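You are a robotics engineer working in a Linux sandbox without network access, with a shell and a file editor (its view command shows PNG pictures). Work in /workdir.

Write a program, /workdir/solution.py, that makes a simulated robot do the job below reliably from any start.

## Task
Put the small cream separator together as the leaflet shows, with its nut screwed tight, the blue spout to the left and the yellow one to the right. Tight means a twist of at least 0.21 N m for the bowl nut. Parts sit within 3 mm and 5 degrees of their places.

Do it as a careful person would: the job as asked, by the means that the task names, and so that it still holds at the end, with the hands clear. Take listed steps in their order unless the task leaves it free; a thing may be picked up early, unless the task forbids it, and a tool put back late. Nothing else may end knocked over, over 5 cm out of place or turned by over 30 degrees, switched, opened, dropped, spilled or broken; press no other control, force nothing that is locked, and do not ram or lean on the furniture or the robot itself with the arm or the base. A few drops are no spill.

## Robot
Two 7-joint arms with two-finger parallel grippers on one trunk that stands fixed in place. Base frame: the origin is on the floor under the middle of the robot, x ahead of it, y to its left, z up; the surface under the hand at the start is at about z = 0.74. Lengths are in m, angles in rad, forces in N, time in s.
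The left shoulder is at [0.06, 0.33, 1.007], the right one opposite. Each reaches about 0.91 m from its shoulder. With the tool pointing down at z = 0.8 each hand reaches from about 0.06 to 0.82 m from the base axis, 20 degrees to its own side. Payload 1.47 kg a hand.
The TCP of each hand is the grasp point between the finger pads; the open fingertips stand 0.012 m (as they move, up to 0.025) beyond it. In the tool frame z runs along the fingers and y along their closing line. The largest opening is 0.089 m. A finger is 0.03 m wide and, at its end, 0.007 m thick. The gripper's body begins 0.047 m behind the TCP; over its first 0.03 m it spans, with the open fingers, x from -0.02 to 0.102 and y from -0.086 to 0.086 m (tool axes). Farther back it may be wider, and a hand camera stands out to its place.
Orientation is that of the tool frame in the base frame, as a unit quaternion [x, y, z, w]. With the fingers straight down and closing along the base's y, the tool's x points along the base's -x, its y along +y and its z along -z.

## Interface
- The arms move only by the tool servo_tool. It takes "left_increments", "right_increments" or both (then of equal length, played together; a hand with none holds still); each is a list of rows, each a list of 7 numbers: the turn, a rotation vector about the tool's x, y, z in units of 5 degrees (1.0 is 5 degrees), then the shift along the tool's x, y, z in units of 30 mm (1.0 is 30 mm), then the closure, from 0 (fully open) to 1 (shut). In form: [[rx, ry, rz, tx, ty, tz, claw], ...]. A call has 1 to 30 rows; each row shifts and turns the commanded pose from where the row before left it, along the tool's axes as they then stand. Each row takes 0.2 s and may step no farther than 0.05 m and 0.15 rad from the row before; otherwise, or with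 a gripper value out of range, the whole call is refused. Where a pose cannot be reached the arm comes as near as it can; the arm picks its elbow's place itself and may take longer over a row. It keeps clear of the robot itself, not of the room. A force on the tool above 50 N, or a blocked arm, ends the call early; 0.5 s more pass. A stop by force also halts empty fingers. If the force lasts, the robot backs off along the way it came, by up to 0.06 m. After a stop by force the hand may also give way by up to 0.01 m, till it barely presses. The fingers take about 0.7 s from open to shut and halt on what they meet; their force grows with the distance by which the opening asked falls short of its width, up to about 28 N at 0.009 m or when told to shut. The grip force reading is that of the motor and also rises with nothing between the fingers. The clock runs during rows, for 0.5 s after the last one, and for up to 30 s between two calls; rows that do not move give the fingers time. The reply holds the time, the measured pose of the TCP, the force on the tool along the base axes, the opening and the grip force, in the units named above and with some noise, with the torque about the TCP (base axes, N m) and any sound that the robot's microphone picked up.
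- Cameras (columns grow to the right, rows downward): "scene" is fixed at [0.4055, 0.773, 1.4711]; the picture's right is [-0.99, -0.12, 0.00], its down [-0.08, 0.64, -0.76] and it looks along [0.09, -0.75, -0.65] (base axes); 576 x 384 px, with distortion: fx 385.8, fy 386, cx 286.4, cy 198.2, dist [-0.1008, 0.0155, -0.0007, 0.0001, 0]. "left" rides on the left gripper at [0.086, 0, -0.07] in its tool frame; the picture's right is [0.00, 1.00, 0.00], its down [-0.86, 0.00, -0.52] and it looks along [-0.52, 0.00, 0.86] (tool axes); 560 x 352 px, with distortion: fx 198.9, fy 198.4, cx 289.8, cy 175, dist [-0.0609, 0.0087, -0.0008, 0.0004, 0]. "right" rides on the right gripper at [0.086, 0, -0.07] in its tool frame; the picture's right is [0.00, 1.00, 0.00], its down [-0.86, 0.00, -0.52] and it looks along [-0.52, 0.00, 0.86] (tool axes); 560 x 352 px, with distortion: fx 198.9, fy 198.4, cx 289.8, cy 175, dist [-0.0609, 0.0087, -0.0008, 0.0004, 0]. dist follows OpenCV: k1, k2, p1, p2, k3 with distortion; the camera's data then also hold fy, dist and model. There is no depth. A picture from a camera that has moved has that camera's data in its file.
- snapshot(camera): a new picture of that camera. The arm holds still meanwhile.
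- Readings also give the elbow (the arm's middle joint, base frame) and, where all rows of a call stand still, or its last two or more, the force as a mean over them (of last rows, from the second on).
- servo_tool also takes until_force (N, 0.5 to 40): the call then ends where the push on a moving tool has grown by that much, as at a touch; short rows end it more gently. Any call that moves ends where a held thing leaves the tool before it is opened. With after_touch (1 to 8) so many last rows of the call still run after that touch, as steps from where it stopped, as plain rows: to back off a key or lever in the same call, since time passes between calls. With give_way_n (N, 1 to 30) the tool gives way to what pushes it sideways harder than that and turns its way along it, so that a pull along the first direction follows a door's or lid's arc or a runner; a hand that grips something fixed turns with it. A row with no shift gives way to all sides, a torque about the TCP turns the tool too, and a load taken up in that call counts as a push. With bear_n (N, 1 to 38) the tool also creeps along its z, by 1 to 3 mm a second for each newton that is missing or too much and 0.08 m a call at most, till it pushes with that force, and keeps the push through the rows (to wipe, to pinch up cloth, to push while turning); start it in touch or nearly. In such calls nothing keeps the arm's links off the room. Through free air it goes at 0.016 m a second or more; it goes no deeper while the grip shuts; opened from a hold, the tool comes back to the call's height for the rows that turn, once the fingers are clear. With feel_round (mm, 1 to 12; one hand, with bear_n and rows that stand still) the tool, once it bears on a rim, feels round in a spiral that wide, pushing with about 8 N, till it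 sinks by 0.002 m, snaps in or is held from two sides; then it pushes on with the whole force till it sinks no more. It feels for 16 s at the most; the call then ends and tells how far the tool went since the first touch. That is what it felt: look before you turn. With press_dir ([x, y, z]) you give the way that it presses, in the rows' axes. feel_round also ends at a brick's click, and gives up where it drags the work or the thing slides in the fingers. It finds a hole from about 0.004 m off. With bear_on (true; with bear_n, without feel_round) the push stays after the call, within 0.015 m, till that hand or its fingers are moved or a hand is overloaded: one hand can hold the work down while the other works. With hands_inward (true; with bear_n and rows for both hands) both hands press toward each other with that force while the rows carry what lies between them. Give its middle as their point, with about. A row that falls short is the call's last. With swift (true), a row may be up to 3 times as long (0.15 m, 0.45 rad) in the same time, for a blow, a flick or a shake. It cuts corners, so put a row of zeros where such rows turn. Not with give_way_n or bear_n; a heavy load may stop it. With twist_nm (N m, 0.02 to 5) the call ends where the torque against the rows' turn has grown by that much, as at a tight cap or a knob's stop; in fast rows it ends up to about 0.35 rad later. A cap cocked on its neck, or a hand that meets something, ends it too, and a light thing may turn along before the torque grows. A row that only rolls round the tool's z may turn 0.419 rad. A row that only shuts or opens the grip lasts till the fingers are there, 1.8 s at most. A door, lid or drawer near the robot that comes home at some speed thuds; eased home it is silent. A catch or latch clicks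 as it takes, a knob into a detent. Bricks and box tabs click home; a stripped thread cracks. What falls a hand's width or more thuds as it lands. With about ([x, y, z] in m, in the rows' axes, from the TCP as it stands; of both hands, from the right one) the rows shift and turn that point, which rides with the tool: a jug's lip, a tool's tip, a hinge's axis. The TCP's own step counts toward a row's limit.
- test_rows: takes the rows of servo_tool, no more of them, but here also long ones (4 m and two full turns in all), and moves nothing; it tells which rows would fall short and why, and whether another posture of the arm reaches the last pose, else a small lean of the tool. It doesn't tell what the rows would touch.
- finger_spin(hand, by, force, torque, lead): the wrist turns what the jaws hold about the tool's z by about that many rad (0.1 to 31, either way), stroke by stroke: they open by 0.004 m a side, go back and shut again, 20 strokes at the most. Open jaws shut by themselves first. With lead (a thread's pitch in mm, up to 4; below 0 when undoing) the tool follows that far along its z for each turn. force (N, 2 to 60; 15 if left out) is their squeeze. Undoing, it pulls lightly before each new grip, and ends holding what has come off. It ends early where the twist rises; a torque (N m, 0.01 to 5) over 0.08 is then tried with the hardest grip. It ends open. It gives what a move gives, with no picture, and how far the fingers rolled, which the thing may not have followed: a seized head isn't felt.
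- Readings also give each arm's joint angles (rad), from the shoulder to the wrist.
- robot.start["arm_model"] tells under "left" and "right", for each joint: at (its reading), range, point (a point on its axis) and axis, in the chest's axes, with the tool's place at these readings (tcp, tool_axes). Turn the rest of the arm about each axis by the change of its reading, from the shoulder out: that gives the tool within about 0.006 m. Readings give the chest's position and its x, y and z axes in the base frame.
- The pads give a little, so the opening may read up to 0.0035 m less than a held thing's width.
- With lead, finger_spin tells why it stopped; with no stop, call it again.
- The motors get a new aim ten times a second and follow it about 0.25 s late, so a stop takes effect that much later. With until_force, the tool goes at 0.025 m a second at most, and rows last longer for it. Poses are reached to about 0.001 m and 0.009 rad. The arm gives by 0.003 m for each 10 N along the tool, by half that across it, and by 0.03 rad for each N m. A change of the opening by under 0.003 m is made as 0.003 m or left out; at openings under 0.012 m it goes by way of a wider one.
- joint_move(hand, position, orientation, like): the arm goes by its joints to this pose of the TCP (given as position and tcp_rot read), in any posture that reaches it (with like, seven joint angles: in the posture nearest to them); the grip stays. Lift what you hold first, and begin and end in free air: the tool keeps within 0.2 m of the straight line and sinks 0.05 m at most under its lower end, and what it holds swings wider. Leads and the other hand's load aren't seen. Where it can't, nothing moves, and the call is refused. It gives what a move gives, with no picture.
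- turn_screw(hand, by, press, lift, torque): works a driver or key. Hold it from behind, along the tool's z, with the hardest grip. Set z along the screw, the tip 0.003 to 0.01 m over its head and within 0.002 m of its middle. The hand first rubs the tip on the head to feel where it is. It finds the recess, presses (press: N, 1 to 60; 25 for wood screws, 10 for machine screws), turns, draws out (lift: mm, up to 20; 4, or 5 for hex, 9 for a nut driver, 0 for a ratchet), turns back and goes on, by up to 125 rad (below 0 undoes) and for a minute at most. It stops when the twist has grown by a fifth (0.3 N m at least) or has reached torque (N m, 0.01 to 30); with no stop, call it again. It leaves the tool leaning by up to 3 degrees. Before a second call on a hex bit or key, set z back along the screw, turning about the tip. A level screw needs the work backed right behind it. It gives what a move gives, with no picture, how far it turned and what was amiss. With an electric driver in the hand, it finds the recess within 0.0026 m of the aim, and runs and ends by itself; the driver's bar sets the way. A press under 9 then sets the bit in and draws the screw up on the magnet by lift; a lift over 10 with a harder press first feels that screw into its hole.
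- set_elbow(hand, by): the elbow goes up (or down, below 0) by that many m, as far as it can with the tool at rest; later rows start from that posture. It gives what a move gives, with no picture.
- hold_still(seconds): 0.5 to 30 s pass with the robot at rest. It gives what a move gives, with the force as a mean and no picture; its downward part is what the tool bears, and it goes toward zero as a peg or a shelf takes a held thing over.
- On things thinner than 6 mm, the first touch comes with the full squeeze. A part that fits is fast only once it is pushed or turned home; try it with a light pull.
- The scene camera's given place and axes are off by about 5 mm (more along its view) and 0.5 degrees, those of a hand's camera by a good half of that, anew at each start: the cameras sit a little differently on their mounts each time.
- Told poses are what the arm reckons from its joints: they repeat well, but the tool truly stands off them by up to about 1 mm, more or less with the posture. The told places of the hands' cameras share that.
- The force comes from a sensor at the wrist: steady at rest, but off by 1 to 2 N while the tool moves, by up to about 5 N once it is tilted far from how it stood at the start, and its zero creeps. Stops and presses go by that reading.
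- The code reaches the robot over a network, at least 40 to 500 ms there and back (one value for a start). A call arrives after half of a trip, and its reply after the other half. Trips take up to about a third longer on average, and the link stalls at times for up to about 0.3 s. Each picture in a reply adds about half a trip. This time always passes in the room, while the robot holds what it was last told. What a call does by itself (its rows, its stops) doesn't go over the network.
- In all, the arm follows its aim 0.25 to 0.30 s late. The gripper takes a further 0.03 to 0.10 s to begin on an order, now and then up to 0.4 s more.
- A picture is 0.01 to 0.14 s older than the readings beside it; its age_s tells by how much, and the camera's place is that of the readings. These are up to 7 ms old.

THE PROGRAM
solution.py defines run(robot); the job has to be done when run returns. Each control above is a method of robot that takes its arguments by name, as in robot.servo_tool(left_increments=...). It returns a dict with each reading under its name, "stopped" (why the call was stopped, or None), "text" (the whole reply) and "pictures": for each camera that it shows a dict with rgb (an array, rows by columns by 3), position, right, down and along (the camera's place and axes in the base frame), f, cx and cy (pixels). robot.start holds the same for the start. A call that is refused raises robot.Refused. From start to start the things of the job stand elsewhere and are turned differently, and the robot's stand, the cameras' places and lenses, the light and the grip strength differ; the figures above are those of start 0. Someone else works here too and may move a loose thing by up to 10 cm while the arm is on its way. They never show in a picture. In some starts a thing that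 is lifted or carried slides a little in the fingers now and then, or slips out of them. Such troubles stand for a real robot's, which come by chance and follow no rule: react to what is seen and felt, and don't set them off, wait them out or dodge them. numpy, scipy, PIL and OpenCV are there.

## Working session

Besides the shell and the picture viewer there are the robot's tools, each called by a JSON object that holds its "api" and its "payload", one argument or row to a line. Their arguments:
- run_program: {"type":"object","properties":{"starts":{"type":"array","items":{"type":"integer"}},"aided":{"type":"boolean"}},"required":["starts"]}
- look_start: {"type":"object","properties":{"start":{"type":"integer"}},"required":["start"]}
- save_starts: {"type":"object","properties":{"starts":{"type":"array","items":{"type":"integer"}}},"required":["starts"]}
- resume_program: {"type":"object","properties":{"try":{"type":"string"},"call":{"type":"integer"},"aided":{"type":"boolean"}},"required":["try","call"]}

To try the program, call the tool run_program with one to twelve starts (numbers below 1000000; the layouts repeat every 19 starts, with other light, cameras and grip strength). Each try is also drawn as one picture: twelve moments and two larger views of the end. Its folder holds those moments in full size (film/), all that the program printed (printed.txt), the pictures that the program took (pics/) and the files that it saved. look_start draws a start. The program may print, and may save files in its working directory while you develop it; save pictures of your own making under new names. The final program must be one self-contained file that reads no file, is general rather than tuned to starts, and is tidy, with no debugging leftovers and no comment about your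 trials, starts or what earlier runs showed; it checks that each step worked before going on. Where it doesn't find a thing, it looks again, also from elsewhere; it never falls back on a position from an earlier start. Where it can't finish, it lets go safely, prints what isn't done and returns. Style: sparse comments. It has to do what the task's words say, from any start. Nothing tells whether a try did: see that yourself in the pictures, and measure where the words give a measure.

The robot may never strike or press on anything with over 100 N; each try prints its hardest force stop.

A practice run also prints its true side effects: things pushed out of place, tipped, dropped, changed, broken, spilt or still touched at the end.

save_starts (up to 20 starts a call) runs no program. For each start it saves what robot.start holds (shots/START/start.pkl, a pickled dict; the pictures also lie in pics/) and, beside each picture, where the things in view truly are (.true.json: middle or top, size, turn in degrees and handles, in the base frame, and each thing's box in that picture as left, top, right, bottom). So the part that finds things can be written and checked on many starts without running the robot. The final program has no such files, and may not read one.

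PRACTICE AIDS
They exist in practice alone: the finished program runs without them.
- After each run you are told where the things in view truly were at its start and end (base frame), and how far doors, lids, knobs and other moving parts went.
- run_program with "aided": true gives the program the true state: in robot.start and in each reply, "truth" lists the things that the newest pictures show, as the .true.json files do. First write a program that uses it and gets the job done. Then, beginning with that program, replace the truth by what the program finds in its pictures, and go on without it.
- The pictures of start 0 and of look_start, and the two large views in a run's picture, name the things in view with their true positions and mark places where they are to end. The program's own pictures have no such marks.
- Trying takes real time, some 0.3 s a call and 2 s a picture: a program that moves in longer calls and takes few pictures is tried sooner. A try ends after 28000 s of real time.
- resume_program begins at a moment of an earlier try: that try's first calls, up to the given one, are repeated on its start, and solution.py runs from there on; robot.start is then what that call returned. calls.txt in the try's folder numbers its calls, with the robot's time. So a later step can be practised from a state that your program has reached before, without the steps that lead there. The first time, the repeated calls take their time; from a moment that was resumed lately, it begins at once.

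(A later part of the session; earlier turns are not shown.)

```bash
cd /workdir && cat src/c.py src/d.py
```

```text
# ---------------------------------------------------------------- moving

class Trouble(Exception):
    """A step went wrong in a way that is worth another try."""


def pointing(yaw, tilt=0.0):
    """Tool axes with the camera towards yaw and the fingertips leaning that way by tilt."""
    return turn(yaw * UP) @ turn([0, -tilt, 0]) @ np.diag([1.0, -1.0, -1.0])


def yaw_of(axes):
    return np.arctan2(axes[0, 1], -axes[1, 1])


class Arm:
    REACH = 0.636

    def __init__(self, robot, side):
        self.robot, self.side = robot, side
        self.sign = 1 if side == 'left' else -1
        self.shoulder = np.add(robot.start['chest position'], robot.start['arm_model'][side]['point'][0])
        self.mount = np.zeros(6)
        self.read(robot.start)
        self.aim = self.pose
        self.claw = max(0.0, 1 - self.opening / FULL_OPENING)
        self.grasp = self.held = None
        self.parked = False

    def read(self, reply):
        self.reply = reply
        self.place = np.array(reply[f'{self.side}_position'])
        self.axes = Rotation.from_quat(reply[f'{self.side}_tcp_rot']).as_matrix()
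        self.opening = reply[f'{self.side}_grip_width']

    @property
    def pose(self):
        return self.place, self.axes

    @property
    def load(self):
        return self.held.carried_by(*self.pose)

    def holding(self, thing):
        """The tool's pose at which the held part stands as the thing does."""
        axes = thing.axes @ self.held.axes.T
        return thing.foot - axes @ self.held.foot, axes

    def azimuth(self, place):
        return np.arctan2(*(place - self.shoulder)[1::-1])

    def roll(self, place, axes):
        """The wrist's turn from the middle of its range, where the camera faces away from the shoulder."""
        return wrap(yaw_of(axes) - self.azimuth(place))

    def stretch(self, place, axes):
        """The distance from the shoulder to the wrist."""
        wrist = place - 0.2468 * axes[:, 2] - self.shoulder
        along = wrist @ axes[:, 2]
        return np.hypot(along, norm(wrist - along * axes[:, 2]) - 0.076)

    def within_reach(self, place, axes):
        while self.stretch(place, axes) > self.REACH + 4 * MM and norm((place - self.shoulder)[:2]) > 0.3:
            place = place - 2 * MM * heading(self.azimuth(place))
        return place, axes

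    def move(self, *poses, step=0.04, **guard):
        """Go through the poses in straight lines. Tells whether a guard ended the move."""
        rows, (place, axes) = [], self.aim
        for goal, goal_axes in poses:
            rotation = Rotation.from_matrix(axes.T @ goal_axes).as_rotvec()
            count = max(1, int(np.ceil(max(norm(goal - place) / step, norm(rotation) / 0.13))))
            for _ in range(count):
                shift = axes.T @ (goal - place) / count
                rows.append([*map(float, rotation / count / np.radians(5)), *map(float, shift / 0.03), self.claw])
                axes = axes @ turn(rotation / count)
            place = goal
        self.aim, self.parked = (place, axes), False
        for first in range(0, len(rows), 30):
            self.read(self.robot.servo_tool(**{f'{self.side}_increments': rows[first:first + 30]}, **guard))
            stopped, short = self.reply['stopped'], 'out of reach' in self.reply['text']
            if stopped or short or 'bear_n' in guard:
                self.aim = self.pose
            if self.grasp and self.opening < self.grasp.width / 3:
                self.grasp = None
                raise Trouble(f'the {self.held.name} slipped out of the fingers')
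            if stopped and guard:
                return True
            if stopped or short and norm(self.place - place) > 5 * MM:
                raise Trouble(f'the {self.side} arm did not get there: {stopped or "out of reach"}')
        # The robot's own aim creeps away from the sum of the rows.
        self.aim = (self.aim[0] + self.place) / 2, Rotation.from_matrix([self.aim[1], self.axes]).mean().as_matrix()
        return False

    def route(self, place, axes):
        """Poses on the way to this one, within reach and without turning the wrist through its stop."""
        start, start_axes = self.aim
        joint = self.sign * self.reply[f'{self.side}_joint angles'][6]
        first = self.azimuth(start) + joint + wrap(self.roll(start, start_axes) - joint)
        last = self.azimuth(place) + self.roll(place, axes)
        lean, end_lean = turn(-first * UP) @ start_axes, turn(-last * UP) @ axes
        change = Rotation.from_matrix(lean.T @ end_lean).as_rotvec()
        count = int(max(norm(place - start) / 0.036, (abs(last - first) + norm(change)) / 0.125)) + 1
        return [self.within_reach(start + t * (place - start), turn((first + t * (last - first)) * UP) @ lean @ turn(t * change))
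                for t in np.linspace(0, 1, count + 1)[1:]]

    def travel(self, place, axes, level, feeling=False):
        """Go up to the level, across and down to the pose; if feeling, tells whether something was touched going down."""
        start, start_axes = self.aim
        if start[2] < level - 2 * MM:
            self.move(*self.route(np.r_[start[:2], level], start_axes))
        over = np.r_[place[:2], max(level, place[2])]
        down = [self.within_reach(over + t * (place - over), axes) for t in np.linspace(0, 1, int(norm(place - over) / 0.03) + 2)[1:]]
        self.move(*self.route(over, axes), *([] if feeling else down))
        return feeling and self.move(*down, step=5 * MM, until_force=4)

    def rise(self, by, step=0.02, **guard):
        return self.move((self.aim[0] + by * UP, self.aim[1]), step=step, **guard)

    def lower(self, place, axes, gently=6 * MM):
        """Go down to the pose, the last part slowly. Tells whether something was touched."""
        start = self.aim[0]
        way = norm(place - start)
        left = np.r_[np.arange(0, gently, 1.5 * MM), np.arange(gently, way, 3.5 * MM)]
        return self.move(*((place + (start - place) * rest / way, axes) for rest in left[left < way][::-1]), until_force=3.5)

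    def centre(self, point, over):
        """Bring a point that rides with the tool exactly over a place; the hop takes up the joints' slack."""
        for _ in range(3):
            error = (over - self.place - self.axes @ point) * [1, 1, 0]
            if norm(error) < 0.45 * MM:
                break
            place, axes = self.aim[0] + 0.8 * error, self.aim[1]
            self.move((place + 3 * MM * UP, axes), (place, axes), (place, axes))

    def set_opening(self, opening):
        self.claw = float(np.clip(1 - opening / FULL_OPENING, 0, 1))
        self.move(self.aim)

    def look(self):
        self.read(self.robot.hold_still(seconds=0.5))
        picture = self.robot.snapshot(camera=self.side)['pictures'][self.side]
        return View(picture, *self.pose, self.opening, self.mount)

    def look_twice(self):
        """Pictures from here and from farther back, which together tell heights."""
        first, (place, axes) = self.look(), self.aim
        self.move(self.within_reach(place - 0.06 * heading(yaw_of(axes)), axes))
        return [first, self.look()]

    def let_go(self):
        grasp, self.grasp = self.grasp, None
        self.set_opening(self.opening + grasp.release)

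    def park(self):
        if not self.parked:
            place = np.array([0.33, self.sign * 0.46, 1.08])
            self.travel(place, pointing(0), max(1.06, self.aim[0][2]))
            self.parked = True


# ---------------------------------------------------------------- planning

@dataclass
class Grasp:
    """Lengths in mm. The pads meet the part at a height over its foot, and at a depth behind the fingertips."""
    width: float
    height: float
    depth: float
    approach: float = 16
    release: float = 7
    ahead: float = 0
    aside: float = 0
    pick_tilt: float = 20
    seat_tilt: float = 20
    cost: float = 0

    def __post_init__(self):
        for length in 'width', 'height', 'depth', 'approach', 'release', 'ahead', 'aside':
            setattr(self, length, getattr(self, length) * MM)

    def contact(self):
        return (fingertip(self.width) - self.depth) * UP

    def pose(self, thing, yaw, tilt):
        slant = thing.slant
        axes = slant @ pointing(yaw, tilt)
        contact = thing.points(self.height * UP) - self.ahead * slant @ heading(yaw) - self.aside * axes[:, 1]
        return contact - axes @ self.contact(), axes

    def opening(self, thing):
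        return self.width + (self.release + 2 * MM if thing.stacked else self.approach)


SPOUT_GRASPS = [Grasp(16, 15, 9, ahead=68, pick_tilt=15, seat_tilt=10),
                *(Grasp(5.5, 24, 3.5, 7, 7, aside=side * 46.3, pick_tilt=15, seat_tilt=15, cost=1.5) for side in (1, -1))]
GRASPS = {
    'carrier': [Grasp(19.4, 34, 10, pick_tilt=35)],
    'disc': [Grasp(54.7, 1.2, 4.4, approach=14, release=5, seat_tilt=10),
             Grasp(54.7, 1.2, 1.0, approach=8, release=5, pick_tilt=0, cost=9)],
    'necked disc': [Grasp(27, 25, 6, pick_tilt=25)],
    'hood': [Grasp(36.5, 56, 6, pick_tilt=25)],
    'nut': [Grasp(29.6, 8.5, 4.5, pick_tilt=10, seat_tilt=10)],
    'blue spout': SPOUT_GRASPS,
    'yellow spout': SPOUT_GRASPS,
    'chamber': [Grasp(52, 35, 10, pick_tilt=25, seat_tilt=25)],
    'float': [Grasp(12.9, 22, 4, release=3.6, pick_tilt=40, seat_tilt=0)],
    'tank': [Grasp(6, 56, 8, 20, 9, aside=side * 62.5, pick_tilt=25, seat_tilt=25) for side in (1, -1)],
}


@dataclass
class Plan:
    cost: float
    arm: Arm
    grasp: Grasp = None
    tilt: float = 0
    yaw: float = 0
    goal: Thing = None


def cheapest(plans):
    return min((plan for plan in plans if plan.cost < np.inf), key=lambda plan: plan.cost, default=None)


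def posts(things, pegs):
    """Upright cylinders (x, y, radius, top) that enclose what stands on the table."""
    found = [(*peg, radius, TABLE + top) for peg in pegs for radius, top in ((0.009, 0.048), (0.05, 0.012))]
    for thing in things:
        x, y, z = thing.foot
        for radius, height in thing.shape.outline[thing.shape.outline[:, 0] > 0]:
            middle = thing.points(height * UP)
            found.append((*middle[:2], radius, middle[2] + radius * np.sin(thing.lean)))
        if thing.name == 'separator':
            found += [(x, y, 0.08, z + 0.012), (x + 0.06, y, 0.035, z + 0.076), (x + 0.09, y, 0.025, z + 0.05)]
        found += tube_posts(thing)
    return np.array(found).reshape(-1, 4)


def tube_posts(thing):
    along = np.arange(0.055, 0.1, 0.01) if 'spout' in thing.name else []
    return [(x, y, 0.009, z + 0.008) for x, y, z in (thing.points(np.array([r, 0, 0.015])) for r in along)]


@cache
def hand_points(opening):
    """Points on the lower faces of the fingers, the hand, its camera, the box on its back and the wrist."""
    boxes = [*hand_boxes(opening), [[0.04, -0.025, -0.1], [0.105, 0.025, -0.05]], [[-0.06, -0.03, -0.13], [-0.03, 0.03, -0.083]]]
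    faces = [(low, high, 0.013) for low, high in boxes] + [([-0.13, -0.08], [0.045, 0.08, -0.195], 0.03)]
    return np.concatenate([np.stack(np.meshgrid(*(np.linspace(low[k], high[k], int((high[k] - low[k]) / step) + 2) for k in (0, 1)),
                                                high[2]), -1).reshape(-1, 3) for low, high, step in faces])


def clearance(points, obstacles):
    obstacles = obstacles[norm(obstacles[:, :2] - points[:, :2].mean(0)) < obstacles[:, 2] + 1.5 * (obstacles[:, 3] - TABLE) + 0.1]
    beside = norm(points[:, None, :2] - obstacles[:, :2]) - obstacles[:, 2]
    return np.maximum(beside, points[:, None, 2] - obstacles[:, 3]).min(initial=1)


class Planner:
    """Chooses the hand, the grasp and the tool's yaw and tilt with which a part gets from here to there."""
    YAWS = np.radians(np.arange(-180, 180, 10))

    def __init__(self, arms, others, pegs, back, failed, least_room):
        self.arms, self.posts, self.back = arms, posts(others, pegs), back
        self.failed, self.least_room = failed, least_room

    def cost(self, arm, grasp, thing, pose):
        place, axes = pose
        stacked = thing.stacked
        headroom = 0.045 + max(0, 0.14 - thing.height) if stacked else 0.075
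        stretch = max(arm.stretch(place, axes), arm.stretch(place + headroom * UP, axes))
        roll = abs(arm.roll(place, axes))
        if stretch > arm.REACH or roll > 2.35 or arm.sign * place[1] < -0.2:
            return np.inf
        cost = 30 * max(0, stretch - 0.58) + 20 * max(0, 0.25 - stretch) + 0.15 * roll ** 2
        cost += sum(4 for other, (there, way) in self.failed if other is arm and norm(there - place) < 0.03 and way[:, 1] @ axes[:, 1] > 0.9)
        if stacked:
            return cost
        points = place + hand_points(grasp.opening(thing)) @ axes.T
        room = clearance(points, np.vstack([self.posts, *(tube_posts(thing) if grasp.aside else [])]))
        overhang = (points[:, 0] - 0.5 * (points[:, 2] - TABLE)).max() - self.back
        return cost + 250 * max(0, 0.014 - room) + 40 * max(0, overhang) if room > self.least_room else np.inf

    def best(self, thing, goal):
        """The cheapest plan, or None. Only a spout has to end with the goal's bearing."""
        plans = []
        for arm, grasp in product(self.arms, GRASPS[thing.name]):
            if grasp.depth > grasp.height and min(thing.height, goal.height) < 0.02:
                continue
            most = min(grasp.pick_tilt, grasp.seat_tilt) if goal.stacked else grasp.pick_tilt
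            for tilt in np.radians(np.arange(0, most + 1, 5)):
                picks = [(self.cost(arm, grasp, thing, grasp.pose(thing, yaw, tilt)), yaw)
                         for yaw in ([thing.bearing + np.pi] if grasp.ahead else self.YAWS)]
                if 'spout' in thing.name:
                    options = [(*pick, goal.bearing - thing.bearing) for pick in picks]
                else:
                    options = [(*min(picks), end - min(picks)[1]) for end in self.YAWS]
                for cost, yaw, swing in options:
                    if cost < np.inf:
                        end = replace(goal, axes=turn((thing.bearing + swing) * UP))
                        cost += self.cost(arm, grasp, end, grasp.pose(end, yaw + swing, tilt))
                        plans.append(Plan(cost + grasp.cost + 3 * tilt + 0.1 * abs(wrap(swing)), arm, grasp, tilt, yaw, end))
        return cheapest(plans)

    def fits(self, thing, margin=0.012):
        """Whether the thing can stand there."""
        own = posts([thing], [])
        return (norm(own[:, None, :2] - self.posts[:, :2]) - own[:, None, 2] - self.posts[:, 2]).min() > margin

    def by_way_of(self, thing, goal, spots):
        """The cheapest plan to a spot on the table from which the goal can be reached, or None."""
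        plans = []
        for x, y in spots if self.best(thing, upright(thing.name, *thing.foot[:2], bearing=thing.bearing)) else []:
            for swing in (0, -0.8, 0.8) if 'spout' in thing.name else (0,):
                rest = upright(thing.name, x, y, bearing=goal.bearing + swing)
                first = self.fits(rest) and self.best(thing, rest)
                second = first and self.best(first.goal, goal)
                if second:
                    plans.append(replace(first, cost=first.cost + second.cost))
            if len(plans) >= 4:
                break
        return cheapest(plans)

    def resting_place(self, arm, spots):
        """Where and how this arm can best stand what it holds on the table, or None."""
        plans = []
        for x, y in spots:
            rests = [upright(arm.held.name, x, y, bearing=bearing) for bearing in self.YAWS[::2]]
            plan = cheapest([Plan(self.cost(arm, arm.grasp, rest, arm.holding(rest)), arm, goal=rest) for rest in rests if self.fits(rest)])
            plans += [plan] if plan else []
            if len(plans) >= 12:
                break
        return cheapest(plans).goal if plans else None
```

```bash
cd /workdir && cat src/e.py src/z.py
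```

```text
# ---------------------------------------------------------------- the job

@dataclass
class Step:
    """Heights in mm: of the part's seat, of the rim it has to get past, and of its opening over its own foot."""
    name: str
    seat: float
    rim: float
    hole: float = 0
    bearing: float = 0

    def __post_init__(self):
        self.seat, self.rim, self.hole = self.seat * MM, self.rim * MM, self.hole * MM


LEAFLET = [Step('carrier', 92, 166), *(Step('disc', 96 + 4 * k, 138, 14) for k in range(5)), Step('necked disc', 116, 138, 14),
           Step('hood', 92, 166, 48), Step('nut', 163, 166), Step('blue spout', 116, 122, bearing=np.pi / 2),
           Step('yellow spout', 138, 144, bearing=-np.pi / 2), Step('chamber', 160, 166), Step('float', 178, 206),
           Step('tank', 196, 206)]
NUT_TIGHT = 0.154
NUT_TWIST = 0.32
NUT_PITCH = 1.5
LOWEST_OVER_SPINDLE = TABLE + 0.121
CLEARLY, FAINTLY = 0.3, 0.12


def raised(thing, height):
    return replace(thing, foot=np.r_[thing.foot[:2], TABLE + height])


def sits(thing, goal):
    """Whether the part is at its place, as far as pictures can tell."""
    error = thing.foot - goal.foot
    turned = 'spout' in thing.name and abs(wrap(thing.bearing - goal.bearing)) > np.radians(4)
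    sideways, high = (4 * MM, 6 * MM) if thing.shape.radius < 0.04 and thing.name != 'float' else (2.6 * MM, 2.8 * MM)
    return norm(error[:2]) < sideways and error[2] < high and thing.lean < np.radians(6) and not turned


class Job:
    def __init__(self, robot):
        self.robot = robot
        self.arms = [Arm(robot, side) for side in ('left', 'right')]
        self.stack, self.loose, self.pegs, self.views, self.failed = [], [], [], [], []
        self.handled = False

    @property
    def centre(self):
        return self.stack[0].foot

    @property
    def todo(self):
        return LEAFLET[max(0, len(self.stack) - 1):]

    @property
    def top(self):
        return max(thing.span[1] for thing in self.stack + self.loose)

    @property
    def level(self):
        """The height at which an empty hand clears everything."""
        return TABLE + self.top + 0.05

    @property
    def handiest(self):
        return min(self.arms, key=lambda arm: norm(arm.shoulder - self.centre))

    def goal(self, step):
        return upright(step.name, *self.centre[:2], step.seat, step.bearing)

    def apart_from(self, thing):
        return [other for other in self.stack + self.loose if other is not thing]

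    def use(self, arm):
        for other in self.arms:
            if other is not arm:
                other.park()

    # ---- finding things

    def find_separator(self):
        views = [View(self.robot.start['pictures'][arm.side], *arm.pose, arm.opening, arm.mount) for arm in self.arms]
        for arm in self.arms:
            arm.set_opening(0.002)
            arm.park()
        for arm in [*self.arms, None]:
            found = [pair for view in views for pair in candidates('separator', [view], [], np.array([0.55, 0.05]), 0.3)]
            rating, separator = max(found, key=lambda pair: pair[0], default=(0, None))
            if rating > 0.2:
                self.stack = [separator]
                return
            if arm:
                self.use(arm)
                arm.travel(np.array([0.48, arm.sign * 0.12, 1.05]), pointing(0, 0.5), 1.05)
                views = [arm.look()]
        raise Trouble('the separator was not found')

    def overview(self, arm, shift=(0, 0)):
        """Pictures of this arm's half of the table, from high enough to clear a part lost on the stack."""
        self.use(arm)
        arm.claw, views, level = 0.98, [], self.level + 0.05
        for side in 0.37, 0.11:
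            place = self.centre + [shift[0] - 0.03, arm.sign * side + shift[1], 0]
            arm.travel(np.r_[place[:2], level], pointing(0, 0.49), level)
            views.append(arm.look())
        return views

    def calibrate(self):
        found = []
        for arm in self.arms:
            views = self.overview(arm)
            self.views += views
            for offset in 0, 0.3:
                for roll in np.array([-2.0, -0.7, 0.7, 2.0]) * -arm.sign + offset:
                    yaw = arm.azimuth(self.centre) + roll
                    place = self.centre - 0.02 * heading(yaw)
                    arm.travel(np.r_[place[:2], self.level], pointing(yaw), self.level)
                    views.append(arm.look())
                separator = calibrate(self.stack[0], views, arm.mount)
                if separator:
                    break
            else:
                raise Trouble(f'the {arm.side} camera does not show the separator')
            found.append(separator.foot)
            note('calibrated', arm.side, separator.foot, arm.mount * 1e3, [rate(separator, [v]) for v in views])  # DEV
        self.stack = [upright('separator', *np.mean(found, 0)[:2])]

    def missing(self):
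        names = [step.name for step in self.todo]
        for thing in self.loose:
            names.remove(thing.name)
        return names

    def take_stock(self):
        """Find the parts that are still to go on, as far as they stand upright in the overview pictures."""
        self.loose = []
        sightings = [pair for name in set(self.missing()) for pair in candidates(name, self.views, self.stack)]
        for _, thing in sorted(sightings, key=lambda pair: -pair[0]):
            others = self.stack + self.loose
            if thing.name in self.missing() and not overlaps(thing, others):
                thing = fit([thing], [shifts(4, 4, 0)], self.views, others)[0]
                if 'spout' in thing.name:
                    thing = aim_tube(thing, self.views, others)
                if thing: note('  sight', thing.name, thing.foot, np.degrees(thing.bearing), rate(thing, self.views, others))  # DEV
                if thing and rate(thing, self.views, others) > CLEARLY:
                    self.loose.append(thing)
        self.pegs += [thing.foot[:2] for thing in self.loose
                      if thing.height > 0.02 and all(norm(peg - thing.foot[:2]) > 0.02 for peg in self.pegs)]

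    def survey(self, fresh=True):
        """Look over the table, from further places as long as parts are missing."""
        if fresh:
            self.views = []
        for shift in [(0, 0), (-0.08, 0.05), (0.04, -0.06)]:
            if shift != (0, 0) or fresh:
                self.views += [view for arm in sorted(self.arms, key=lambda arm: arm.parked) for view in self.overview(arm, shift)]
            self.take_stock()
            if self.handled and self.todo[0].name in self.missing():
                self.search_stack()
            if not self.missing():
                break

    def search_stack(self):
        """Look for the part in work on the separator."""
        arm, goal = self.handiest, self.goal(self.todo[0])
        self.use(arm)
        level = self.level + 0.05
        arm.travel(np.r_[self.centre[:2], level], pointing(arm.azimuth(self.centre)), level)
        self.find_on_stack(arm, goal, FAINTLY + 0.05)

    def find_on_stack(self, arm, goal, least=FAINTLY):
        """Add the part to the loose ones as two pictures show it at or near the goal, if they do."""
        views = arm.look_twice()
        offset = np.r_[self.stack_offset(views, [goal]), 0, 0, 0]
        x, y, z, roll, pitch, _ = np.eye(6)
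        near, far, tilts = np.arange(-4, 5) * MM, np.arange(-12, 13, 2) * MM, np.linspace(-0.24, 0.24, 5)
        for changes in (lattice((x, near), (y, near), (z, np.arange(-10 if goal.name == 'nut' else 0, 7, 2) * MM)),
                        lattice((x, far), (y, far), (z, np.arange(0, 31, 3) * MM), (roll, tilts), (pitch, tilts))):
            seen, rating = track(goal.moved(offset), changes, [*shifts(1.5, 1.5, 1.5), 0.01 * roll, 0.01 * pitch], views, self.stack)
            note('after', goal.name, (seen.moved(-offset).foot - goal.foot) * 1e3, 'lean', np.degrees(seen.lean), 'turn', 0, rating)  # DEV
            if rating > least:
                if 'spout' in goal.name:
                    seen = aim_tube(seen, views, self.stack) or seen
                    note('bearing', np.degrees(seen.bearing))  # DEV
                self.loose.append(seen.moved(-offset))
                truth_note(arm, self.loose[-1])  # DEV
                return self.loose[-1]
        return None

    def stack_offset(self, views, others):
        """How far off its reckoned place these pictures show the separator, if enough of that is in sight."""
        separator, others = self.stack[0], self.stack[1:] + others
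        if min(len(view.contour(separator, others)[0]) for view in views) < 70:
            return np.zeros(3)
        return fit([separator], [shifts(1.5, 1.5, 0)], views, others)[0].foot - separator.foot

    def confirm(self, thing, view):
        """The part as a picture from close above shows it, or None if it is no longer there."""
        others = self.apart_from(thing)
        x, y = np.eye(6)[:2]
        near = np.arange(-20, 21) * MM
        seen, rating = track(thing, lattice((x, near), (y, near)), shifts(3, 3, 0), [view], others)
        note('confirm', thing.name, (seen.foot, (seen.foot - thing.foot) * 1e3, np.degrees(seen.bearing), rating))  # DEV
        if rating < 0.17 or norm(seen.foot - thing.foot) > 6 * MM:
            return None
        if 'spout' in thing.name:
            seen = aim_tube(seen, [view], others) or seen
        return seen if abs(wrap(seen.bearing - thing.bearing)) < 0.12 else None

    def inspect(self, arm, view):
        """Update the held part's pose from the picture; it may have slid or swung in the fingers."""
        thing = arm.load
        x, y, z = arm.axes.T
        lever = thing.foot - arm.place - arm.axes @ arm.grasp.contact()
        slide, sink, swing, sag = np.r_[x, 0, 0, 0], np.r_[z, 0, 0, 0], np.r_[np.cross(y, lever), y], np.r_[np.cross(x, lever), x]
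        loose = bool(arm.grasp.aside) or thing.name == 'disc'
        changes = lattice((slide, np.arange(-6, 7) * MM), (sink, np.arange(-6, 13) * MM), (swing, np.linspace(-0.24, 0.24, 9)),
                          (sag, np.linspace(-0.18, 0.18, 7) if loose else [0]))
        freedom = [1.5 * MM * slide, 1.5 * MM * sink, 0.7 * MM * np.r_[y, 0, 0, 0], 0.012 * swing, (0.03 if loose else 0.003) * sag]
        thing, rating = track(thing, changes, freedom, [view])
        if 'spout' in thing.name and arm.grasp.aside:
            thing = aim_tube(thing, [view], [], span=0.5) or thing
        now = thing.seen_from(*arm.pose)  # DEV
        note('inspect', now.foot * 1e3, 'change', (now.foot - arm.held.foot) * 1e3, 'rot', np.degrees(Rotation.from_matrix(now.axes @ arm.held.axes.T).as_rotvec()), rating)  # DEV
        truth_note(arm, thing)  # DEV
        if rating < 0.08:
            raise Trouble(f'the {thing.name} does not sit right in the fingers')
        arm.held = thing.seen_from(*arm.pose)

    # ---- handling things

    def planner(self, thing, least_room=2 * MM):
        pegs = [peg for peg in self.pegs if norm(peg - thing.foot[:2]) > 0.02 or thing.height < 0.02]
        return Planner(self.arms, self.apart_from(thing), pegs, self.centre[0] + 0.2, self.failed, least_room)

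    def plan(self, thing, goal):
        """The planner's outlines are generous, so a tight fit is tried by touch where nothing else is left."""
        for least_room in 2 * MM, -8 * MM:
            planner = self.planner(thing, least_room)
            plan = planner.best(thing, goal) or planner.by_way_of(thing, goal, self.free_spots(thing))
            if plan:
                return plan
        raise LookupError(f'no hand can take the {thing.name} where it stands')

    def free_spots(self, thing):
        """Places where the overview pictures show bare table, those between the shoulders first."""
        spots = np.mgrid[-0.16:0.11:0.03, -0.45:0.46:0.03].reshape(2, -1).T + self.centre[:2]
        patch = circles(np.outer([0.4, 0.8, 1.2], [thing.shape.radius, 0]), 12)[0]
        for spot in spots[np.argsort(norm(spots - [0.45, 0]))]:
            points = patch + [*spot, TABLE]
            bare = [view.visible(points, []) & (likeness(view.sample(view.project(points), view.tone), *COLOURS['wood']) > 0.2)
                    for view in self.views]
            if np.any(bare, 0).mean() > 0.9:
                yield spot

    def grip(self, arm, grasp, thing, place, axes):
        """Move the open fingers in round the part and shut them."""
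        before = arm.opening
        met = arm.lower(place + 0.5 * MM * axes[:, 2], axes, gently=4 * MM) and norm(arm.place - place) > 3.5 * MM
        note('down', (arm.place - place) * 1e3)  # DEV
        depth = arm.place @ axes[:, 2]
        if not met:
            arm.set_opening(0)
            note('closed', arm.opening, grasp.width, 'd', (arm.place - place) * 1e3, 'F', arm.reply[arm.side + '_force'])  # DEV
        if met or abs(arm.opening - grasp.width) > 2.5 * MM:
            arm.set_opening(before)
            self.failed.append((arm, (place, axes)))
            raise Trouble(f'the fingers {"met something over" if met else "missed"} the {thing.name}')
        arm.grasp, arm.held = grasp, thing.seen_from(arm.place + (depth - arm.place @ axes[:, 2]) * axes[:, 2], arm.axes)
        arm.held.foot[1] = thing.seen_from(place, axes).foot[1]
        keep('held', arm.held, arm)  # DEV

    def pick(self, thing, plan):
        """Take the part and lift it."""
        arm, grasp = plan.arm, plan.grasp
        self.use(arm)
        place, axes = grasp.pose(thing, plan.yaw, plan.tilt)
        tips = (place + fingertip(grasp.width) * axes[:, 2])[2] - TABLE
        hover = (self.top + 0.02 if thing.stacked else max(0.075, thing.span[1] + 0.02)) - tips
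        arm.claw = 1 - grasp.opening(thing) / FULL_OPENING
        away = thing.slant[:, 2] / thing.slant[2, 2]
        beside_stack = not thing.stacked and norm((place - self.centre)[:2]) < 0.17
        if arm.travel(place + hover * away, axes, self.level, feeling=beside_stack):
            self.failed.append((arm, (place, axes)))
            raise Trouble(f'the hand met something on its way to the {thing.name}')
        seen = thing if thing.stacked else self.confirm(thing, arm.look())
        if seen is None:
            raise Trouble(f'the {thing.name} has been moved')
        truth_note(arm, seen)  # DEV
        place, axes = grasp.pose(seen, plan.yaw + wrap(seen.bearing - thing.bearing), plan.tilt)
        arm.move((place + hover * away, axes))
        self.grip(arm, grasp, seen, place, axes)
        self.loose.remove(thing)
        self.handled = True
        place, axes = arm.aim
        arm.move((place + 0.012 * UP, axes), (place + max(hover, 0.075 - thing.span[0]) * UP, axes), step=0.012)

    def put_down(self, arm, goal):
        """Stand the held part on the table."""
        place, axes = arm.holding(goal)
        arm.travel(place + 0.07 * UP, axes, place[2] + self.top + 0.012)
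        arm.lower(place - 4 * MM * UP, axes, gently=0.012)
        self.loose.append(raised(replace(arm.load, axes=goal.axes), 0))
        arm.let_go()
        arm.rise(0.07)

    def set_aside(self, arm):
        """Stand the held part on some free place."""
        goal = self.planner(arm.load).resting_place(arm, self.free_spots(arm.held))
        if goal is None:
            raise LookupError(f'there is no room to put the {arm.held.name} down')
        self.put_down(arm, goal)

    def seat(self, arm, goal, step):
        """Bring the held part over the stack, line it up by sight, lower it to its seat and let go."""
        support = next(thing for thing in self.stack[::-1] if thing.shape.radius > 0.045)
        goal = replace(goal, foot=np.r_[(goal.foot + support.foot)[:2] / 2, goal.foot[2]])
        place, axes = arm.holding(raised(goal, self.top + 0.02))
        arm.travel(place, axes, place[2])
        for attempt in range(4):
            view = arm.look()
            self.inspect(arm, view)
            offset = self.stack_offset([view], [arm.load])
            target = goal.moved(np.r_[offset, 0, 0, 0])
            place, axes = arm.holding(target)
            over = place + (self.top + 0.012 - step.seat) * UP
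            entry = place + (step.rim - step.hole - step.seat + 0.006) * UP
            end, home = place[2] - 3 * MM, place[2] + 2 * MM
            if step.name == 'disc':
                # The fingertips stand out below a disc, so it is let go as soon as they would meet the one beneath.
                end = place[2] + max(0, fingertip(arm.opening) - arm.held.foot[2]) + 0.028 * abs(arm.held.axes[1, 2])
                home = max(end + 2 * MM, entry[2] - 8 * MM)
            arm.move((over, axes))
            touched = over[2] - entry[2] > 0.008 and arm.lower(entry, axes, gently=0)
            if not touched:
                arm.centre(arm.held.points(step.hole * UP), target.foot)
                touched = arm.lower(np.r_[arm.aim[0][:2], max(end, LOWEST_OVER_SPINDLE)], axes, gently=9 * MM)
            note('seat', step.name, attempt, 'offset', offset * 1e3, 'touched', touched, 'gap', (arm.place - place) * 1e3, 'F', arm.reply[arm.side + '_force'])  # DEV
            truth_note(arm, arm.load)  # DEV
            if arm.place[2] > home and attempt and step.name in ('carrier', 'hood', 'nut'):
                arm.move(arm.aim, bear_n=8, feel_round=2.5, press_dir=[*map(float, -arm.axes[2])])
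                note('felt', 'gap', (arm.place - place) * 1e3, arm.reply['stopped'])  # DEV
            if arm.place[2] < home:
                arm.let_go()
                return
            arm.move((np.r_[arm.aim[0][:2], over[2]], arm.aim[1]), step=0.01)
        raise Trouble(f'the {step.name} does not go home')

    def check_on_stack(self, arm, goal):
        """Back away from the part just let go and see where it is."""
        place, axes = arm.aim
        clear = TABLE + max(self.top, goal.span[1]) + 0.045
        arm.move((np.r_[place[:2], max(clear, place[2] + 0.03)], axes), step=0.015)
        seen = self.find_on_stack(arm, goal)
        if seen is None:
            raise Trouble(f'the {goal.name} is not on the separator')
        return seen

    def tighten(self, nut):
        """Run the nut down its thread till the twist is reached."""
        arm, grasp = self.handiest, GRASPS['nut'][0]
        self.use(arm)
        for _ in range(3):
            self.loose.remove(nut)
            nut = upright('nut', *self.centre[:2], nut.height)
            place, axes = grasp.pose(nut, arm.azimuth(nut.foot), 0)
            arm.claw = 1 - (grasp.width + 0.012) / FULL_OPENING
            arm.travel(place + 0.03 * UP, axes, self.level)
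            target = self.centre + self.stack_offset([arm.look()], [nut])
            arm.lower(np.r_[target[:2], place[2]], axes)
            arm.centre(grasp.contact(), target)
            arm.set_opening(0)
            if nut.height > NUT_TIGHT + 0.006:
                arm.move((arm.aim[0], turn(-1.0 * UP) @ arm.aim[1]), bear_n=5)
            for _ in range(5):
                arm.read(self.robot.finger_spin(hand=arm.side, by=14, force=20, torque=NUT_TWIST, lead=NUT_PITCH))
                arm.aim, arm.claw, stopped = arm.pose, 1 - arm.opening / FULL_OPENING, arm.reply['stopped']
                nut = raised(nut, max(NUT_TIGHT, nut.height - arm.reply['fingers rolled'] / (2 * np.pi) * NUT_PITCH * MM))
                place = grasp.pose(nut, 0, 0)[0]
                note('spin', stopped, arm.reply.get('fingers rolled'), arm.reply.get('strokes'), nut.height * 1e3, (arm.place - place) * 1e3)  # DEV
                if stopped:
                    break
                arm.move((np.r_[target[:2], place[2]], pointing(yaw_of(arm.axes))))
                arm.centre(grasp.contact(), target)
            nut = self.check_on_stack(arm, raised(nut, self.todo[0].seat))
            if 'torque asked for' in (stopped or '') and nut.height < NUT_TIGHT + 0.003:
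                return nut
        raise Trouble('the nut does not tighten')

    def fit_part(self, step):
        goal = self.goal(step)
        for _ in range(6):
            known = [thing for thing in self.loose if thing.name == step.name]
            if not known:
                raise LookupError(f'the {step.name} is nowhere to be seen')
            thing = min(known, key=lambda thing: norm(thing.foot - goal.foot))
            if thing.stacked and sits(thing, goal):
                if step.name == 'nut':
                    thing, goal = self.tighten(thing), raised(goal, NUT_TIGHT)
                self.loose.remove(thing)
                self.stack.append(replace(goal, foot=np.r_[thing.foot[:2], goal.foot[2]]))
                self.handled, self.failed = False, []
                return
            plan = self.plan(thing, goal)
            note('PLAN', step.name, plan.arm.side, 'cost', plan.cost, 'tilt', np.degrees(plan.tilt), 'yaw', np.degrees(plan.yaw), 'aside', plan.grasp.aside, plan.goal.foot, 'clock', plan.arm.reply['clock'])  # DEV
            if thing.stacked: note('TROUBLE reseat', step.name)  # DEV
            self.pick(thing, plan)
            if plan.goal.stacked:
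                self.seat(plan.arm, plan.goal, step)
                self.check_on_stack(plan.arm, plan.goal)
            else:
                self.put_down(plan.arm, plan.goal)
        raise Trouble(f'the {step.name} does not stay in its place')

    def empty_hands(self):
        for arm in self.arms:
            if arm.grasp:
                self.set_aside(arm)

    def run(self):
        self.find_separator()
        self.calibrate()
        self.survey(fresh=False)
        troubles = 0
        while self.todo:
            try:
                if troubles:
                    self.empty_hands()
                    self.survey()
                    note('STOCK', len(self.loose), 'of', len(self.todo), [(t['name'], t['centre'], t['tilt']) for t in TRUTH[0] if t.get('tilt')])  # DEV
                self.fit_part(self.todo[0])
                troubles = 0
            except Trouble as trouble:
                note('TROUBLE', trouble, [arm.reply['stopped'] for arm in self.arms])  # DEV
                troubles += 1
                if troubles > 6:
                    raise


def run(robot):
    job = Job(robot)
    try:
        job.run()
    except (Trouble, LookupError, robot.Refused) as trouble:
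        print(f'Stopped because {trouble}. Not done: {", ".join(step.name for step in job.todo)}.')
    for finish in job.empty_hands, *(arm.park for arm in job.arms):
        try:
            finish()
        except (Trouble, LookupError, robot.Refused) as trouble:
            print(f'While clearing the hands: {trouble}.')


# ---- practice wrapper
import pickle, traceback, time
NAMES={'disc carrier':'carrier','cone disc':'disc','necked disc':'necked disc','bowl hood':'hood','bowl nut':'nut','milk spout':'blue spout','cream spout':'yellow spout','float chamber':'chamber','milk float':'float','milk tank':'tank'}
LOG=[]; NOTES=[]; TRUTH=[[]]
def fmt(x):
    if isinstance(x,(float,np.floating)): return f'{x:.3f}' if abs(x)<1 else f'{x:.1f}'
    if isinstance(x,np.ndarray) and x.ndim==1: return '['+' '.join((f"{v:.4f}" if 0.735<x[-1]<1.0 and 0.25<x[0]<0.9 and len(x)==3 and abs(x[1])<.6 and (abs(x[-1]-.74)<1e-4 or abs(x[-1]-.7675)<1e-4) else f"{v:.1f}") for v in x)+']'
    if isinstance(x,(list,tuple)): return '('+' '.join(fmt(v) for v in x)+')'
    return str(x)
def note(*a):
    NOTES.append(f'{len(LOG)} '+' '.join(fmt(x) for x in a))
def truth_note(arm,thing):
    c=thing.points(np.array([0.026 if 'spout' in thing.name else 0,0,thing.shape.height/2]))
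    l=[t for t in TRUTH[0] if NAMES.get(t['name'])==thing.name]
    if l:
        t=min(l,key=lambda t:norm(np.array(t['centre'])-c)); note('      truth-est',(np.array(t['centre'])-c)*1e3,'tilt',t.get('tilt'),'yaw',t.get('yaw'))
KEPT=[]
def keep(tag,x,arm):
    if isinstance(x,Thing): KEPT.append((len(LOG),tag,arm.side,(x.name,x.foot.copy(),x.axes.copy()),vars(arm.grasp) if arm.grasp else None))
class Logged:
    def __init__(s,r): s.r=r; s.start=r.start; s.Refused=r.Refused
    def __getattr__(s,n):
        def call(**k):
            out=getattr(s.r,n)(**k); LOG.append((n,k,out))
            if out.get('truth'): TRUTH[0]=out['truth']
            st=out.get('stopped')
            if st and 'changed by as much' not in st and n!='finger_spin': note('STOPPED',st)
            if 'out of reach' in out.get('text','') or 'sound' in out.get('text',''): note('TEXT',[l[:200] for l in out['text'].split('\n') if 'out of reach' in l or 'sound' in l])
            return out
        return call
real_run=run
def run(robot):
    t0=time.time()
    try: real_run(Logged(robot))
    except Exception: note(traceback.format_exc()); print(traceback.format_exc()[-600:])
    finally:
        note('END real',time.time()-t0,'cpu',time.process_time())
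        open('notes.txt','w').write('\n'.join(NOTES)+'\n')
        pickle.dump(KEPT,open('kept.pkl','wb'))
        pickle.dump((dict(robot.start),LOG),open('log.pkl','wb'))
        print('troubles',[n[:90] for n in NOTES if 'TROUBLE' in n][:6])
```

```bash
cd /workdir && ls runs | tail -15 && cat dev/t.py && cat dev/ed.py && cat dev/notes.py && grep -n -A14 "PLAN float" runs/018_start9/notes.txt | head -60
```

```text
017_start7
017_start8
017_start9
018_start14
018_start16
018_start17
018_start18
018_start19
018_start20
018_start21
018_start23
018_start3
018_start6
018_start8
018_start9
import sys,glob,pickle,json,time,os
sys.path.insert(0,'/workdir/dev')
import numpy as np, cv2
np.set_printoptions(precision=4,suppress=True,linewidth=200)
def loadsrc(*names):
    src=''.join(open(f'/workdir/src/{n}.py').read() for n in names)
    open('/tmp/sol_mod.py','w').write(src); sys.path.insert(0,'/tmp'); import sol_mod; return sol_mod
def hcat(l):
    h=max(i.shape[0] for i in l); return np.hstack([np.pad(i,((0,h-i.shape[0]),(0,4),(0,0))) for i in l])
def grid(l,n):
    l=l+[l[0]*0]*(-len(l)%n)
    return np.vstack([np.hstack(l[i:i+n]) for i in range(0,len(l),n)])
NAMES={'disc carrier':'carrier','cone disc':'disc','necked disc':'necked disc','bowl hood':'hood','bowl nut':'nut','milk spout':'blue spout','cream spout':'yellow spout','float chamber':'chamber','milk float':'float','milk tank':'tank'}
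def truthlist(i):
    seen={}
    for c in ['scene','left','right']:
        for t in json.load(open(f'/workdir/shots/{i}/pics/000_{c}.true.json'))['things']:
            seen[(t['name'],tuple(t['centre']))]=t
    return list(seen.values())
def things_of(S,tl):
    out=[]
    for t in tl:
        if t['name'] not in NAMES: continue
        n=NAMES[t['name']]; c=np.array(t['centre'],float); y=np.radians(t['yaw'])
        if 'spout' in n: c-=0.026*S.heading(y)
        out.append(S.upright(n,c[0],c[1],c[2]-S.SHAPES[n].height/2-.74,y))
    return out
def shots(S,path,mount=None,gain=None):
    out=[]
    for t,h,r in pickle.load(open(path,'rb')):
        d=t[1]
        v=S.View(r['pictures'][h],np.array(d[h+'_position']),S.Rotation.from_quat(d[h+'_tcp_rot']).as_matrix(),d[h+'_grip_width'],np.zeros(6) if mount is None else mount[h])
        v.tag=t[0]; v.hand=h; v.read=d; v.truth=r.get('truth'); out.append(v)
    return out
def rundir(i): return glob.glob(f'/workdir/runs/01[234]_start{i}')[0]
def bgr(v,g=1): return (255*np.clip(v.image[...,::-1]/255,0,1)**g).astype(np.uint8)
M0={h:np.load(f'/workdir/dev/mount_{h}.npy') for h in('left','right')}

def sep_truth(i):
    p=json.load(open('/workdir/dev/sep.json')); return np.array(p[i])
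def startviews(S,i,mount=None):
    st=pickle.load(open(f'/workdir/shots/{i}/start.pkl','rb')); out=[]
    for h in('left','right'):
        v=S.View(st['pictures'][h],np.array(st[h+'_position']),S.Rotation.from_quat(st[h+'_tcp_rot']).as_matrix(),st[h+'_grip_width'],np.zeros(6)); v.hand=h; out.append(v)
    return out

def logviews(S,run,mounts=None):
    """views of a logged run, each with .call .hand .truth"""
    d=glob.glob('/workdir/runs/'+run)[0]; st,L=pickle.load(open(d+'/log.pkl','rb')); out=[]
    if mounts is None:
        mounts={}
        for l in open(d+'/notes.txt'):
            if ' calibrated ' in l:
                mounts[l.split()[2]]=np.array(l.split('[')[2].split(']')[0].split(),float)*1e-3
    last=st
    for i,(n,k,r) in enumerate(L,1):
        if n=='snapshot':
            h=k['camera']
            v=S.View(r['pictures'][h],np.array(last[h+'_position']),S.Rotation.from_quat(last[h+'_tcp_rot']).as_matrix(),last[h+'_grip_width'],mounts.get(h,np.zeros(6)))
            v.call=i; v.hand=h; v.truth=r.get('truth'); out.append(v)
        else: last=r
    return out
def draw(S,v,things,scale=3,box=None,g=0.8,others=()):
    im=cv2.resize(bgr(v,g),None,fx=scale,fy=scale,interpolation=cv2.INTER_CUBIC)
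    for t in things:
        pts,_=v.contour(t,[o for o in [*things,*others] if o is not t])
        for p in v.project(t.points(pts)): cv2.circle(im,tuple(np.round((p+.5)*scale-.5).astype(int)),1,(255,0,255),-1)
    if box is not None:
        c=v.project(box[0][None])[0]; w,h=box[1:]; x=int(np.clip(c[0]-w/2,0,560-w)); y=int(np.clip(c[1]-h/2,0,352-h))
        im=im[y*scale:(y+h)*scale,x*scale:(x+w)*scale]
    return np.ascontiguousarray(im)
def kept(S,run):
    d=glob.glob('/workdir/runs/'+run)[0]
    return [(c,tag,h,S.Thing(*t),g) for c,tag,h,t,g in pickle.load(open(d+'/kept.pkl','rb'))]
def recal(S,V,sep):
    M={}
    for h in('left','right'):
        vs=[v for v in V if v.hand==h][:6]; m=np.zeros(6)
        for v in vs: v.set_mount(m)
        s=S.calibrate(S.upright('separator',*sep[:2]),vs,m); M[h]=m; M[h+'S']=s.foot
        for v in V:
            if v.hand==h: v.set_mount(m)
    return M
def sub(f,a,b):
    f='/workdir/src/'+f+'.py'; s=open(f).read(); assert s.count(a)==1,(f,s.count(a),a); open(f,'w').write(s.replace(a,b))
def between(f,a,b,new):
    f='/workdir/src/'+f+'.py'; s=open(f).read(); assert s.count(a)==1,(f,s.count(a),a); i=s.index(a); j=s.index(b,i+1) if b else len(s); open(f,'w').write(s[:i]+new+s[j:])
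import sys,glob
d=glob.glob('/workdir/runs/'+sys.argv[1])[0]; a,b=int(sys.argv[2]),int(sys.argv[3]); o=''
for l in open(d+'/notes.txt'):
    l=l.rstrip(); w=l.split()
    if not w or not w[0].isdigit() or not a<=int(w[0])<=b or (' sight ' in l and len(sys.argv)<5): continue
    if 'truth-est' in l: o+=' T'+l.split('truth-est')[1].replace('tilt ','t').replace(' yaw ',' y')
    else: o+='\n'+l.split(' F (')[0][:170]
print(o)
163:354 PLAN float right cost 0.416 tilt 0.000 yaw 50.0 aside 0.000 [0.6 0.0 0.9] clock 816.5
164-360 confirm float ([0.4649 0.0569 0.7400] [0.1 -0.5 0.0] 0.000 0.472)
165-360       truth-est [0.1 0.1 0.1] tilt 0 yaw -26.0
166-362 down [0.1 0.5 -0.3]
167-363 closed 0.000 0.013 d [0.1 0.5 -0.1] F (0.100 -0.300 -0.100)
168-364 TROUBLE the fingers missed the float (None None)
169-379   sight tank [0.7212 -0.3755 0.7400] 0.000 0.590
170-379   sight float [0.4362 0.1523 0.7400] 0.000 0.539
171-379 STOCK 2 of 2 ()
172:379 PLAN float right cost 0.423 tilt 0.000 yaw 30.0 aside 0.000 [0.6 0.0 0.9] clock 855.0
173-384 confirm float ([0.4360 0.1516 0.7400] [-0.3 -0.7 0.0] 0.000 0.448)
174-384       truth-est [0.0 0.4 0.1] tilt 0 yaw -32.0
175-386 down [0.2 -0.2 -0.5]
176-387 closed 0.013 0.013 d [-0.3 0.2 -0.5] F (-0.100 -0.200 -0.200)
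177-392 inspect [-0.0 -0.0 41.7] change [-0.2 -0.0 -0.9] rot [0.0 -3.1 -0.0] 0.203
178-392       truth-est [-0.0 -0.3 -0.7] tilt 0 yaw -32.0
179-396 seat float 0 offset [0.0 0.0 0.0] touched True gap [0.0 0.4 1.1] F (0.000 0.100 0.300)
180-396       truth-est [-0.6 -0.5 -0.9] tilt 0 yaw -32.0
181-403 after float [-1.4 -0.5 2.7] lean 0.327 turn 0 0.061
182-403 Traceback (most recent call last):
183-  File "solution.py", line 1273, in run
184-    try: real_run(Logged(robot))
185-         ~~~~~~~~^^^^^^^^^^^^^^^
186-  File "solution.py", line 1230, in run
```

```bash
cd /workdir && for s in 3 6 8 9 14 16 17 18 19 20 21 23; do echo "== $s"; grep -A9 "PLAN float" runs/018_start$s/notes.txt | grep -E "seat|after|inspect|TROUBLE" | head -5; done; grep -A16 "PLAN carrier" runs/018_start16/notes.txt | head -40
```

```text
== 3
395 inspect [-0.8 0.0 43.2] change [-0.3 0.0 -0.2] rot [0.0 -1.5 -0.0] 0.153
400 seat float 0 offset [0.0 0.0 0.0] touched True gap [-0.0 -0.2 0.4] F (0.300 -0.300 0.900)
407 after float [-0.8 0.8 0.3] lean 3.3 turn 0 0.371
== 6
402 inspect [-0.9 0.4 43.1] change [-0.3 0.4 0.7] rot [0.0 1.7 -0.0] 0.187
404 seat float 0 offset [0.0 0.0 0.0] touched True gap [-0.2 -0.3 -0.7] F (0.000 0.200 0.400)
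411 after float [0.6 0.0 -0.4] lean 2.1 turn 0 0.375
== 8
378 inspect [0.2 -0.1 41.7] change [0.3 -0.1 -1.7] rot [0.0 -2.4 0.0] 0.153
383 seat float 0 offset [0.0 0.0 0.0] touched True gap [0.7 0.4 0.4] F (-0.400 0.800 0.900)
390 after float [0.0 -1.1 -0.4] lean 1.8 turn 0 0.351
== 9
364 TROUBLE the fingers missed the float (None None)
392 inspect [-0.0 -0.0 41.7] change [-0.2 -0.0 -0.9] rot [0.0 -3.1 -0.0] 0.203
396 seat float 0 offset [0.0 0.0 0.0] touched True gap [0.0 0.4 1.1] F (0.000 0.100 0.300)
403 after float [-1.4 -0.5 2.7] lean 0.327 turn 0 0.061
== 14
364 inspect [-0.2 0.1 42.3] change [0.4 0.1 -0.3] rot [-0.0 1.7 -0.0] 0.188
366 seat float 0 offset [0.0 0.0 0.0] touched True gap [0.4 0.3 0.9] F (0.100 0.000 0.500)
373 after float [0.5 0.6 3.3] lean 5.3 turn 0 0.408
373 TROUBLE reseat float
379 TROUBLE the fingers met something over the float (None None)
== 16
423 inspect [-0.1 0.1 42.8] change [-0.5 0.1 0.7] rot [-0.0 -0.0 -0.0] 0.219
428 seat float 0 offset [0.0 0.0 0.0] touched True gap [0.7 -0.2 -0.2] F (-0.800 -1.2 0.600)
435 after float [1.1 0.2 0.4] lean 0.559 turn 0 0.351
== 17
351 inspect [-0.2 0.4 43.2] change [0.1 0.4 1.0] rot [-0.0 0.2 0.0] 0.157
356 seat float 0 offset [0.0 0.0 0.0] touched True gap [-0.4 -0.2 0.7] F (0.900 -0.400 0.500)
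363 after float [-0.5 0.7 0.5] lean 1.1 turn 0 0.404
== 18
393 inspect [-0.1 -0.3 43.3] change [0.5 -0.3 0.8] rot [-0.0 4.0 0.0] 0.142
395 seat float 0 offset [0.0 0.0 0.0] touched True gap [-0.2 -0.2 0.5] F (-0.100 -0.400 0.500)
402 after float [0.1 -0.3 -1.1] lean 3.8 turn 0 0.175
== 19
407 inspect [0.4 0.2 42.6] change [0.3 0.2 -0.4] rot [0.0 -0.0 0.0] 0.220
410 seat float 0 offset [0.0 0.0 0.0] touched True gap [-0.1 -0.8 0.1] F (0.000 0.300 0.400)
417 after float [0.3 0.3 -0.3] lean 1.5 turn 0 0.381
== 20
359 inspect [0.8 0.1 42.3] change [-0.3 0.1 -0.9] rot [0.1 0.3 0.0] 0.166
362 seat float 0 offset [0.0 0.0 0.0] touched True gap [0.0 -0.2 0.6] F (-0.900 -0.800 1.9)
369 after float [0.2 -0.3 0.7] lean 1.0 turn 0 0.371
== 21
392 inspect [0.4 -0.1 42.9] change [-0.1 -0.1 -0.2] rot [-0.0 0.5 -0.0] 0.202
397 seat float 0 offset [0.0 0.0 0.0] touched True gap [-0.1 0.6 0.2] F (-0.500 0.000 0.400)
404 after float [-0.5 1.1 0.3] lean 1.5 turn 0 0.353
== 23
359 inspect [0.4 0.1 43.3] change [0.2 0.1 0.1] rot [0.0 1.7 0.0] 0.217
361 seat float 0 offset [0.0 0.0 0.0] touched True gap [0.4 0.1 0.1] F (1.2 0.500 1.1)
368 after float [0.7 -0.2 -0.1] lean 0.831 turn 0 0.376
42 PLAN carrier left cost 0.047 tilt 0.000 yaw -50.0 aside 0.000 [0.5 0.1 0.8] clock 49.9
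48 confirm carrier ([0.3793 0.1563 0.7400] [1.2 -1.2 0.0] 0.000 0.001)
48 TROUBLE the carrier has been moved (None None)
63   sight disc [0.5730 0.3002 0.7675] 0.000 0.733
63   sight nut [0.3965 0.2904 0.7400] 0.000 0.726
63   sight chamber [0.4325 -0.2599 0.7400] 0.000 0.710
63   sight disc [0.6517 0.3912 0.7675] 0.000 0.697
63   sight disc [0.5668 0.3850 0.7675] 0.000 0.672
63   sight disc [0.5605 0.4698 0.7675] 0.000 0.642
63   sight disc [0.6453 0.4759 0.7675] 0.000 0.625
63   sight necked disc [0.6579 0.3064 0.7675] 0.000 0.612
63   sight yellow spout [0.3854 0.0416 0.7400] -71.1 0.603
63   sight tank [0.6653 -0.2976 0.7400] 0.000 0.593
63   sight blue spout [0.6361 -0.0815 0.7400] -106.0 0.592
63   sight hood [0.4409 0.4253 0.7400] 0.000 0.577
63   sight float [0.4821 -0.1500 0.7400] 0.000 0.566
63   sight carrier [0.4229 0.2198 0.7400] 0.000 0.471
--
63 PLAN carrier left cost 0.014 tilt 0.000 yaw -10.0 aside 0.000 [0.5 0.1 0.8] clock 132.4
69 confirm carrier ([0.4224 0.2192 0.7400] [-0.5 -0.6 0.0] 0.000 0.429)
69       truth-est [0.6 -0.2 0.0] tilt 0 yaw -25.0
71 down [0.3 -0.2 -0.7]
72 closed 0.020 0.019 d [0.4 -0.2 -0.5] F (-0.400 -0.400 0.700)
73 STOPPED stopped in row 5 (left hand): the held thing left the tool; the commanded pose is now the measured one
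73 TROUBLE the carrier slipped out of the fingers (stopped in row 5 (left hand): the held thing left the tool; the commanded pose is now the measured one None)
88   sight nut [0.3967 0.2899 0.7400] 0.000 0.729
88   sight chamber [0.4323 -0.2601 0.7400] 0.000 0.693
88   sight disc [0.6517 0.3909 0.7675] 0.000 0.689
88   sight disc [0.5731 0.2999 0.7675] 0.000 0.688
88   sight disc [0.5669 0.3847 0.7675] 0.000 0.679
88   sight disc [0.5607 0.4695 0.7675] 0.000 0.660
88   sight float [0.4821 -0.1502 0.7400] 0.000 0.630
88   sight disc [0.6455 0.4757 0.7675] 0.000 0.609
88   sight tank [0.6656 -0.2981 0.7400] 0.000 0.596
88   sight necked disc [0.6580 0.3061 0.7675] 0.000 0.583
--
88 PLAN carrier left cost 0.014 tilt 0.000 yaw -10.0 aside 0.000 [0.5 0.1 0.8] clock 194.1
94 confirm carrier ([0.4231 0.2189 0.7400] [0.0 0.0 0.0] 0.000 0.408)
94       truth-est [-0.1 0.1 0.0] tilt 0 yaw -16.0
96 down [-0.1 0.1 -0.6]
```

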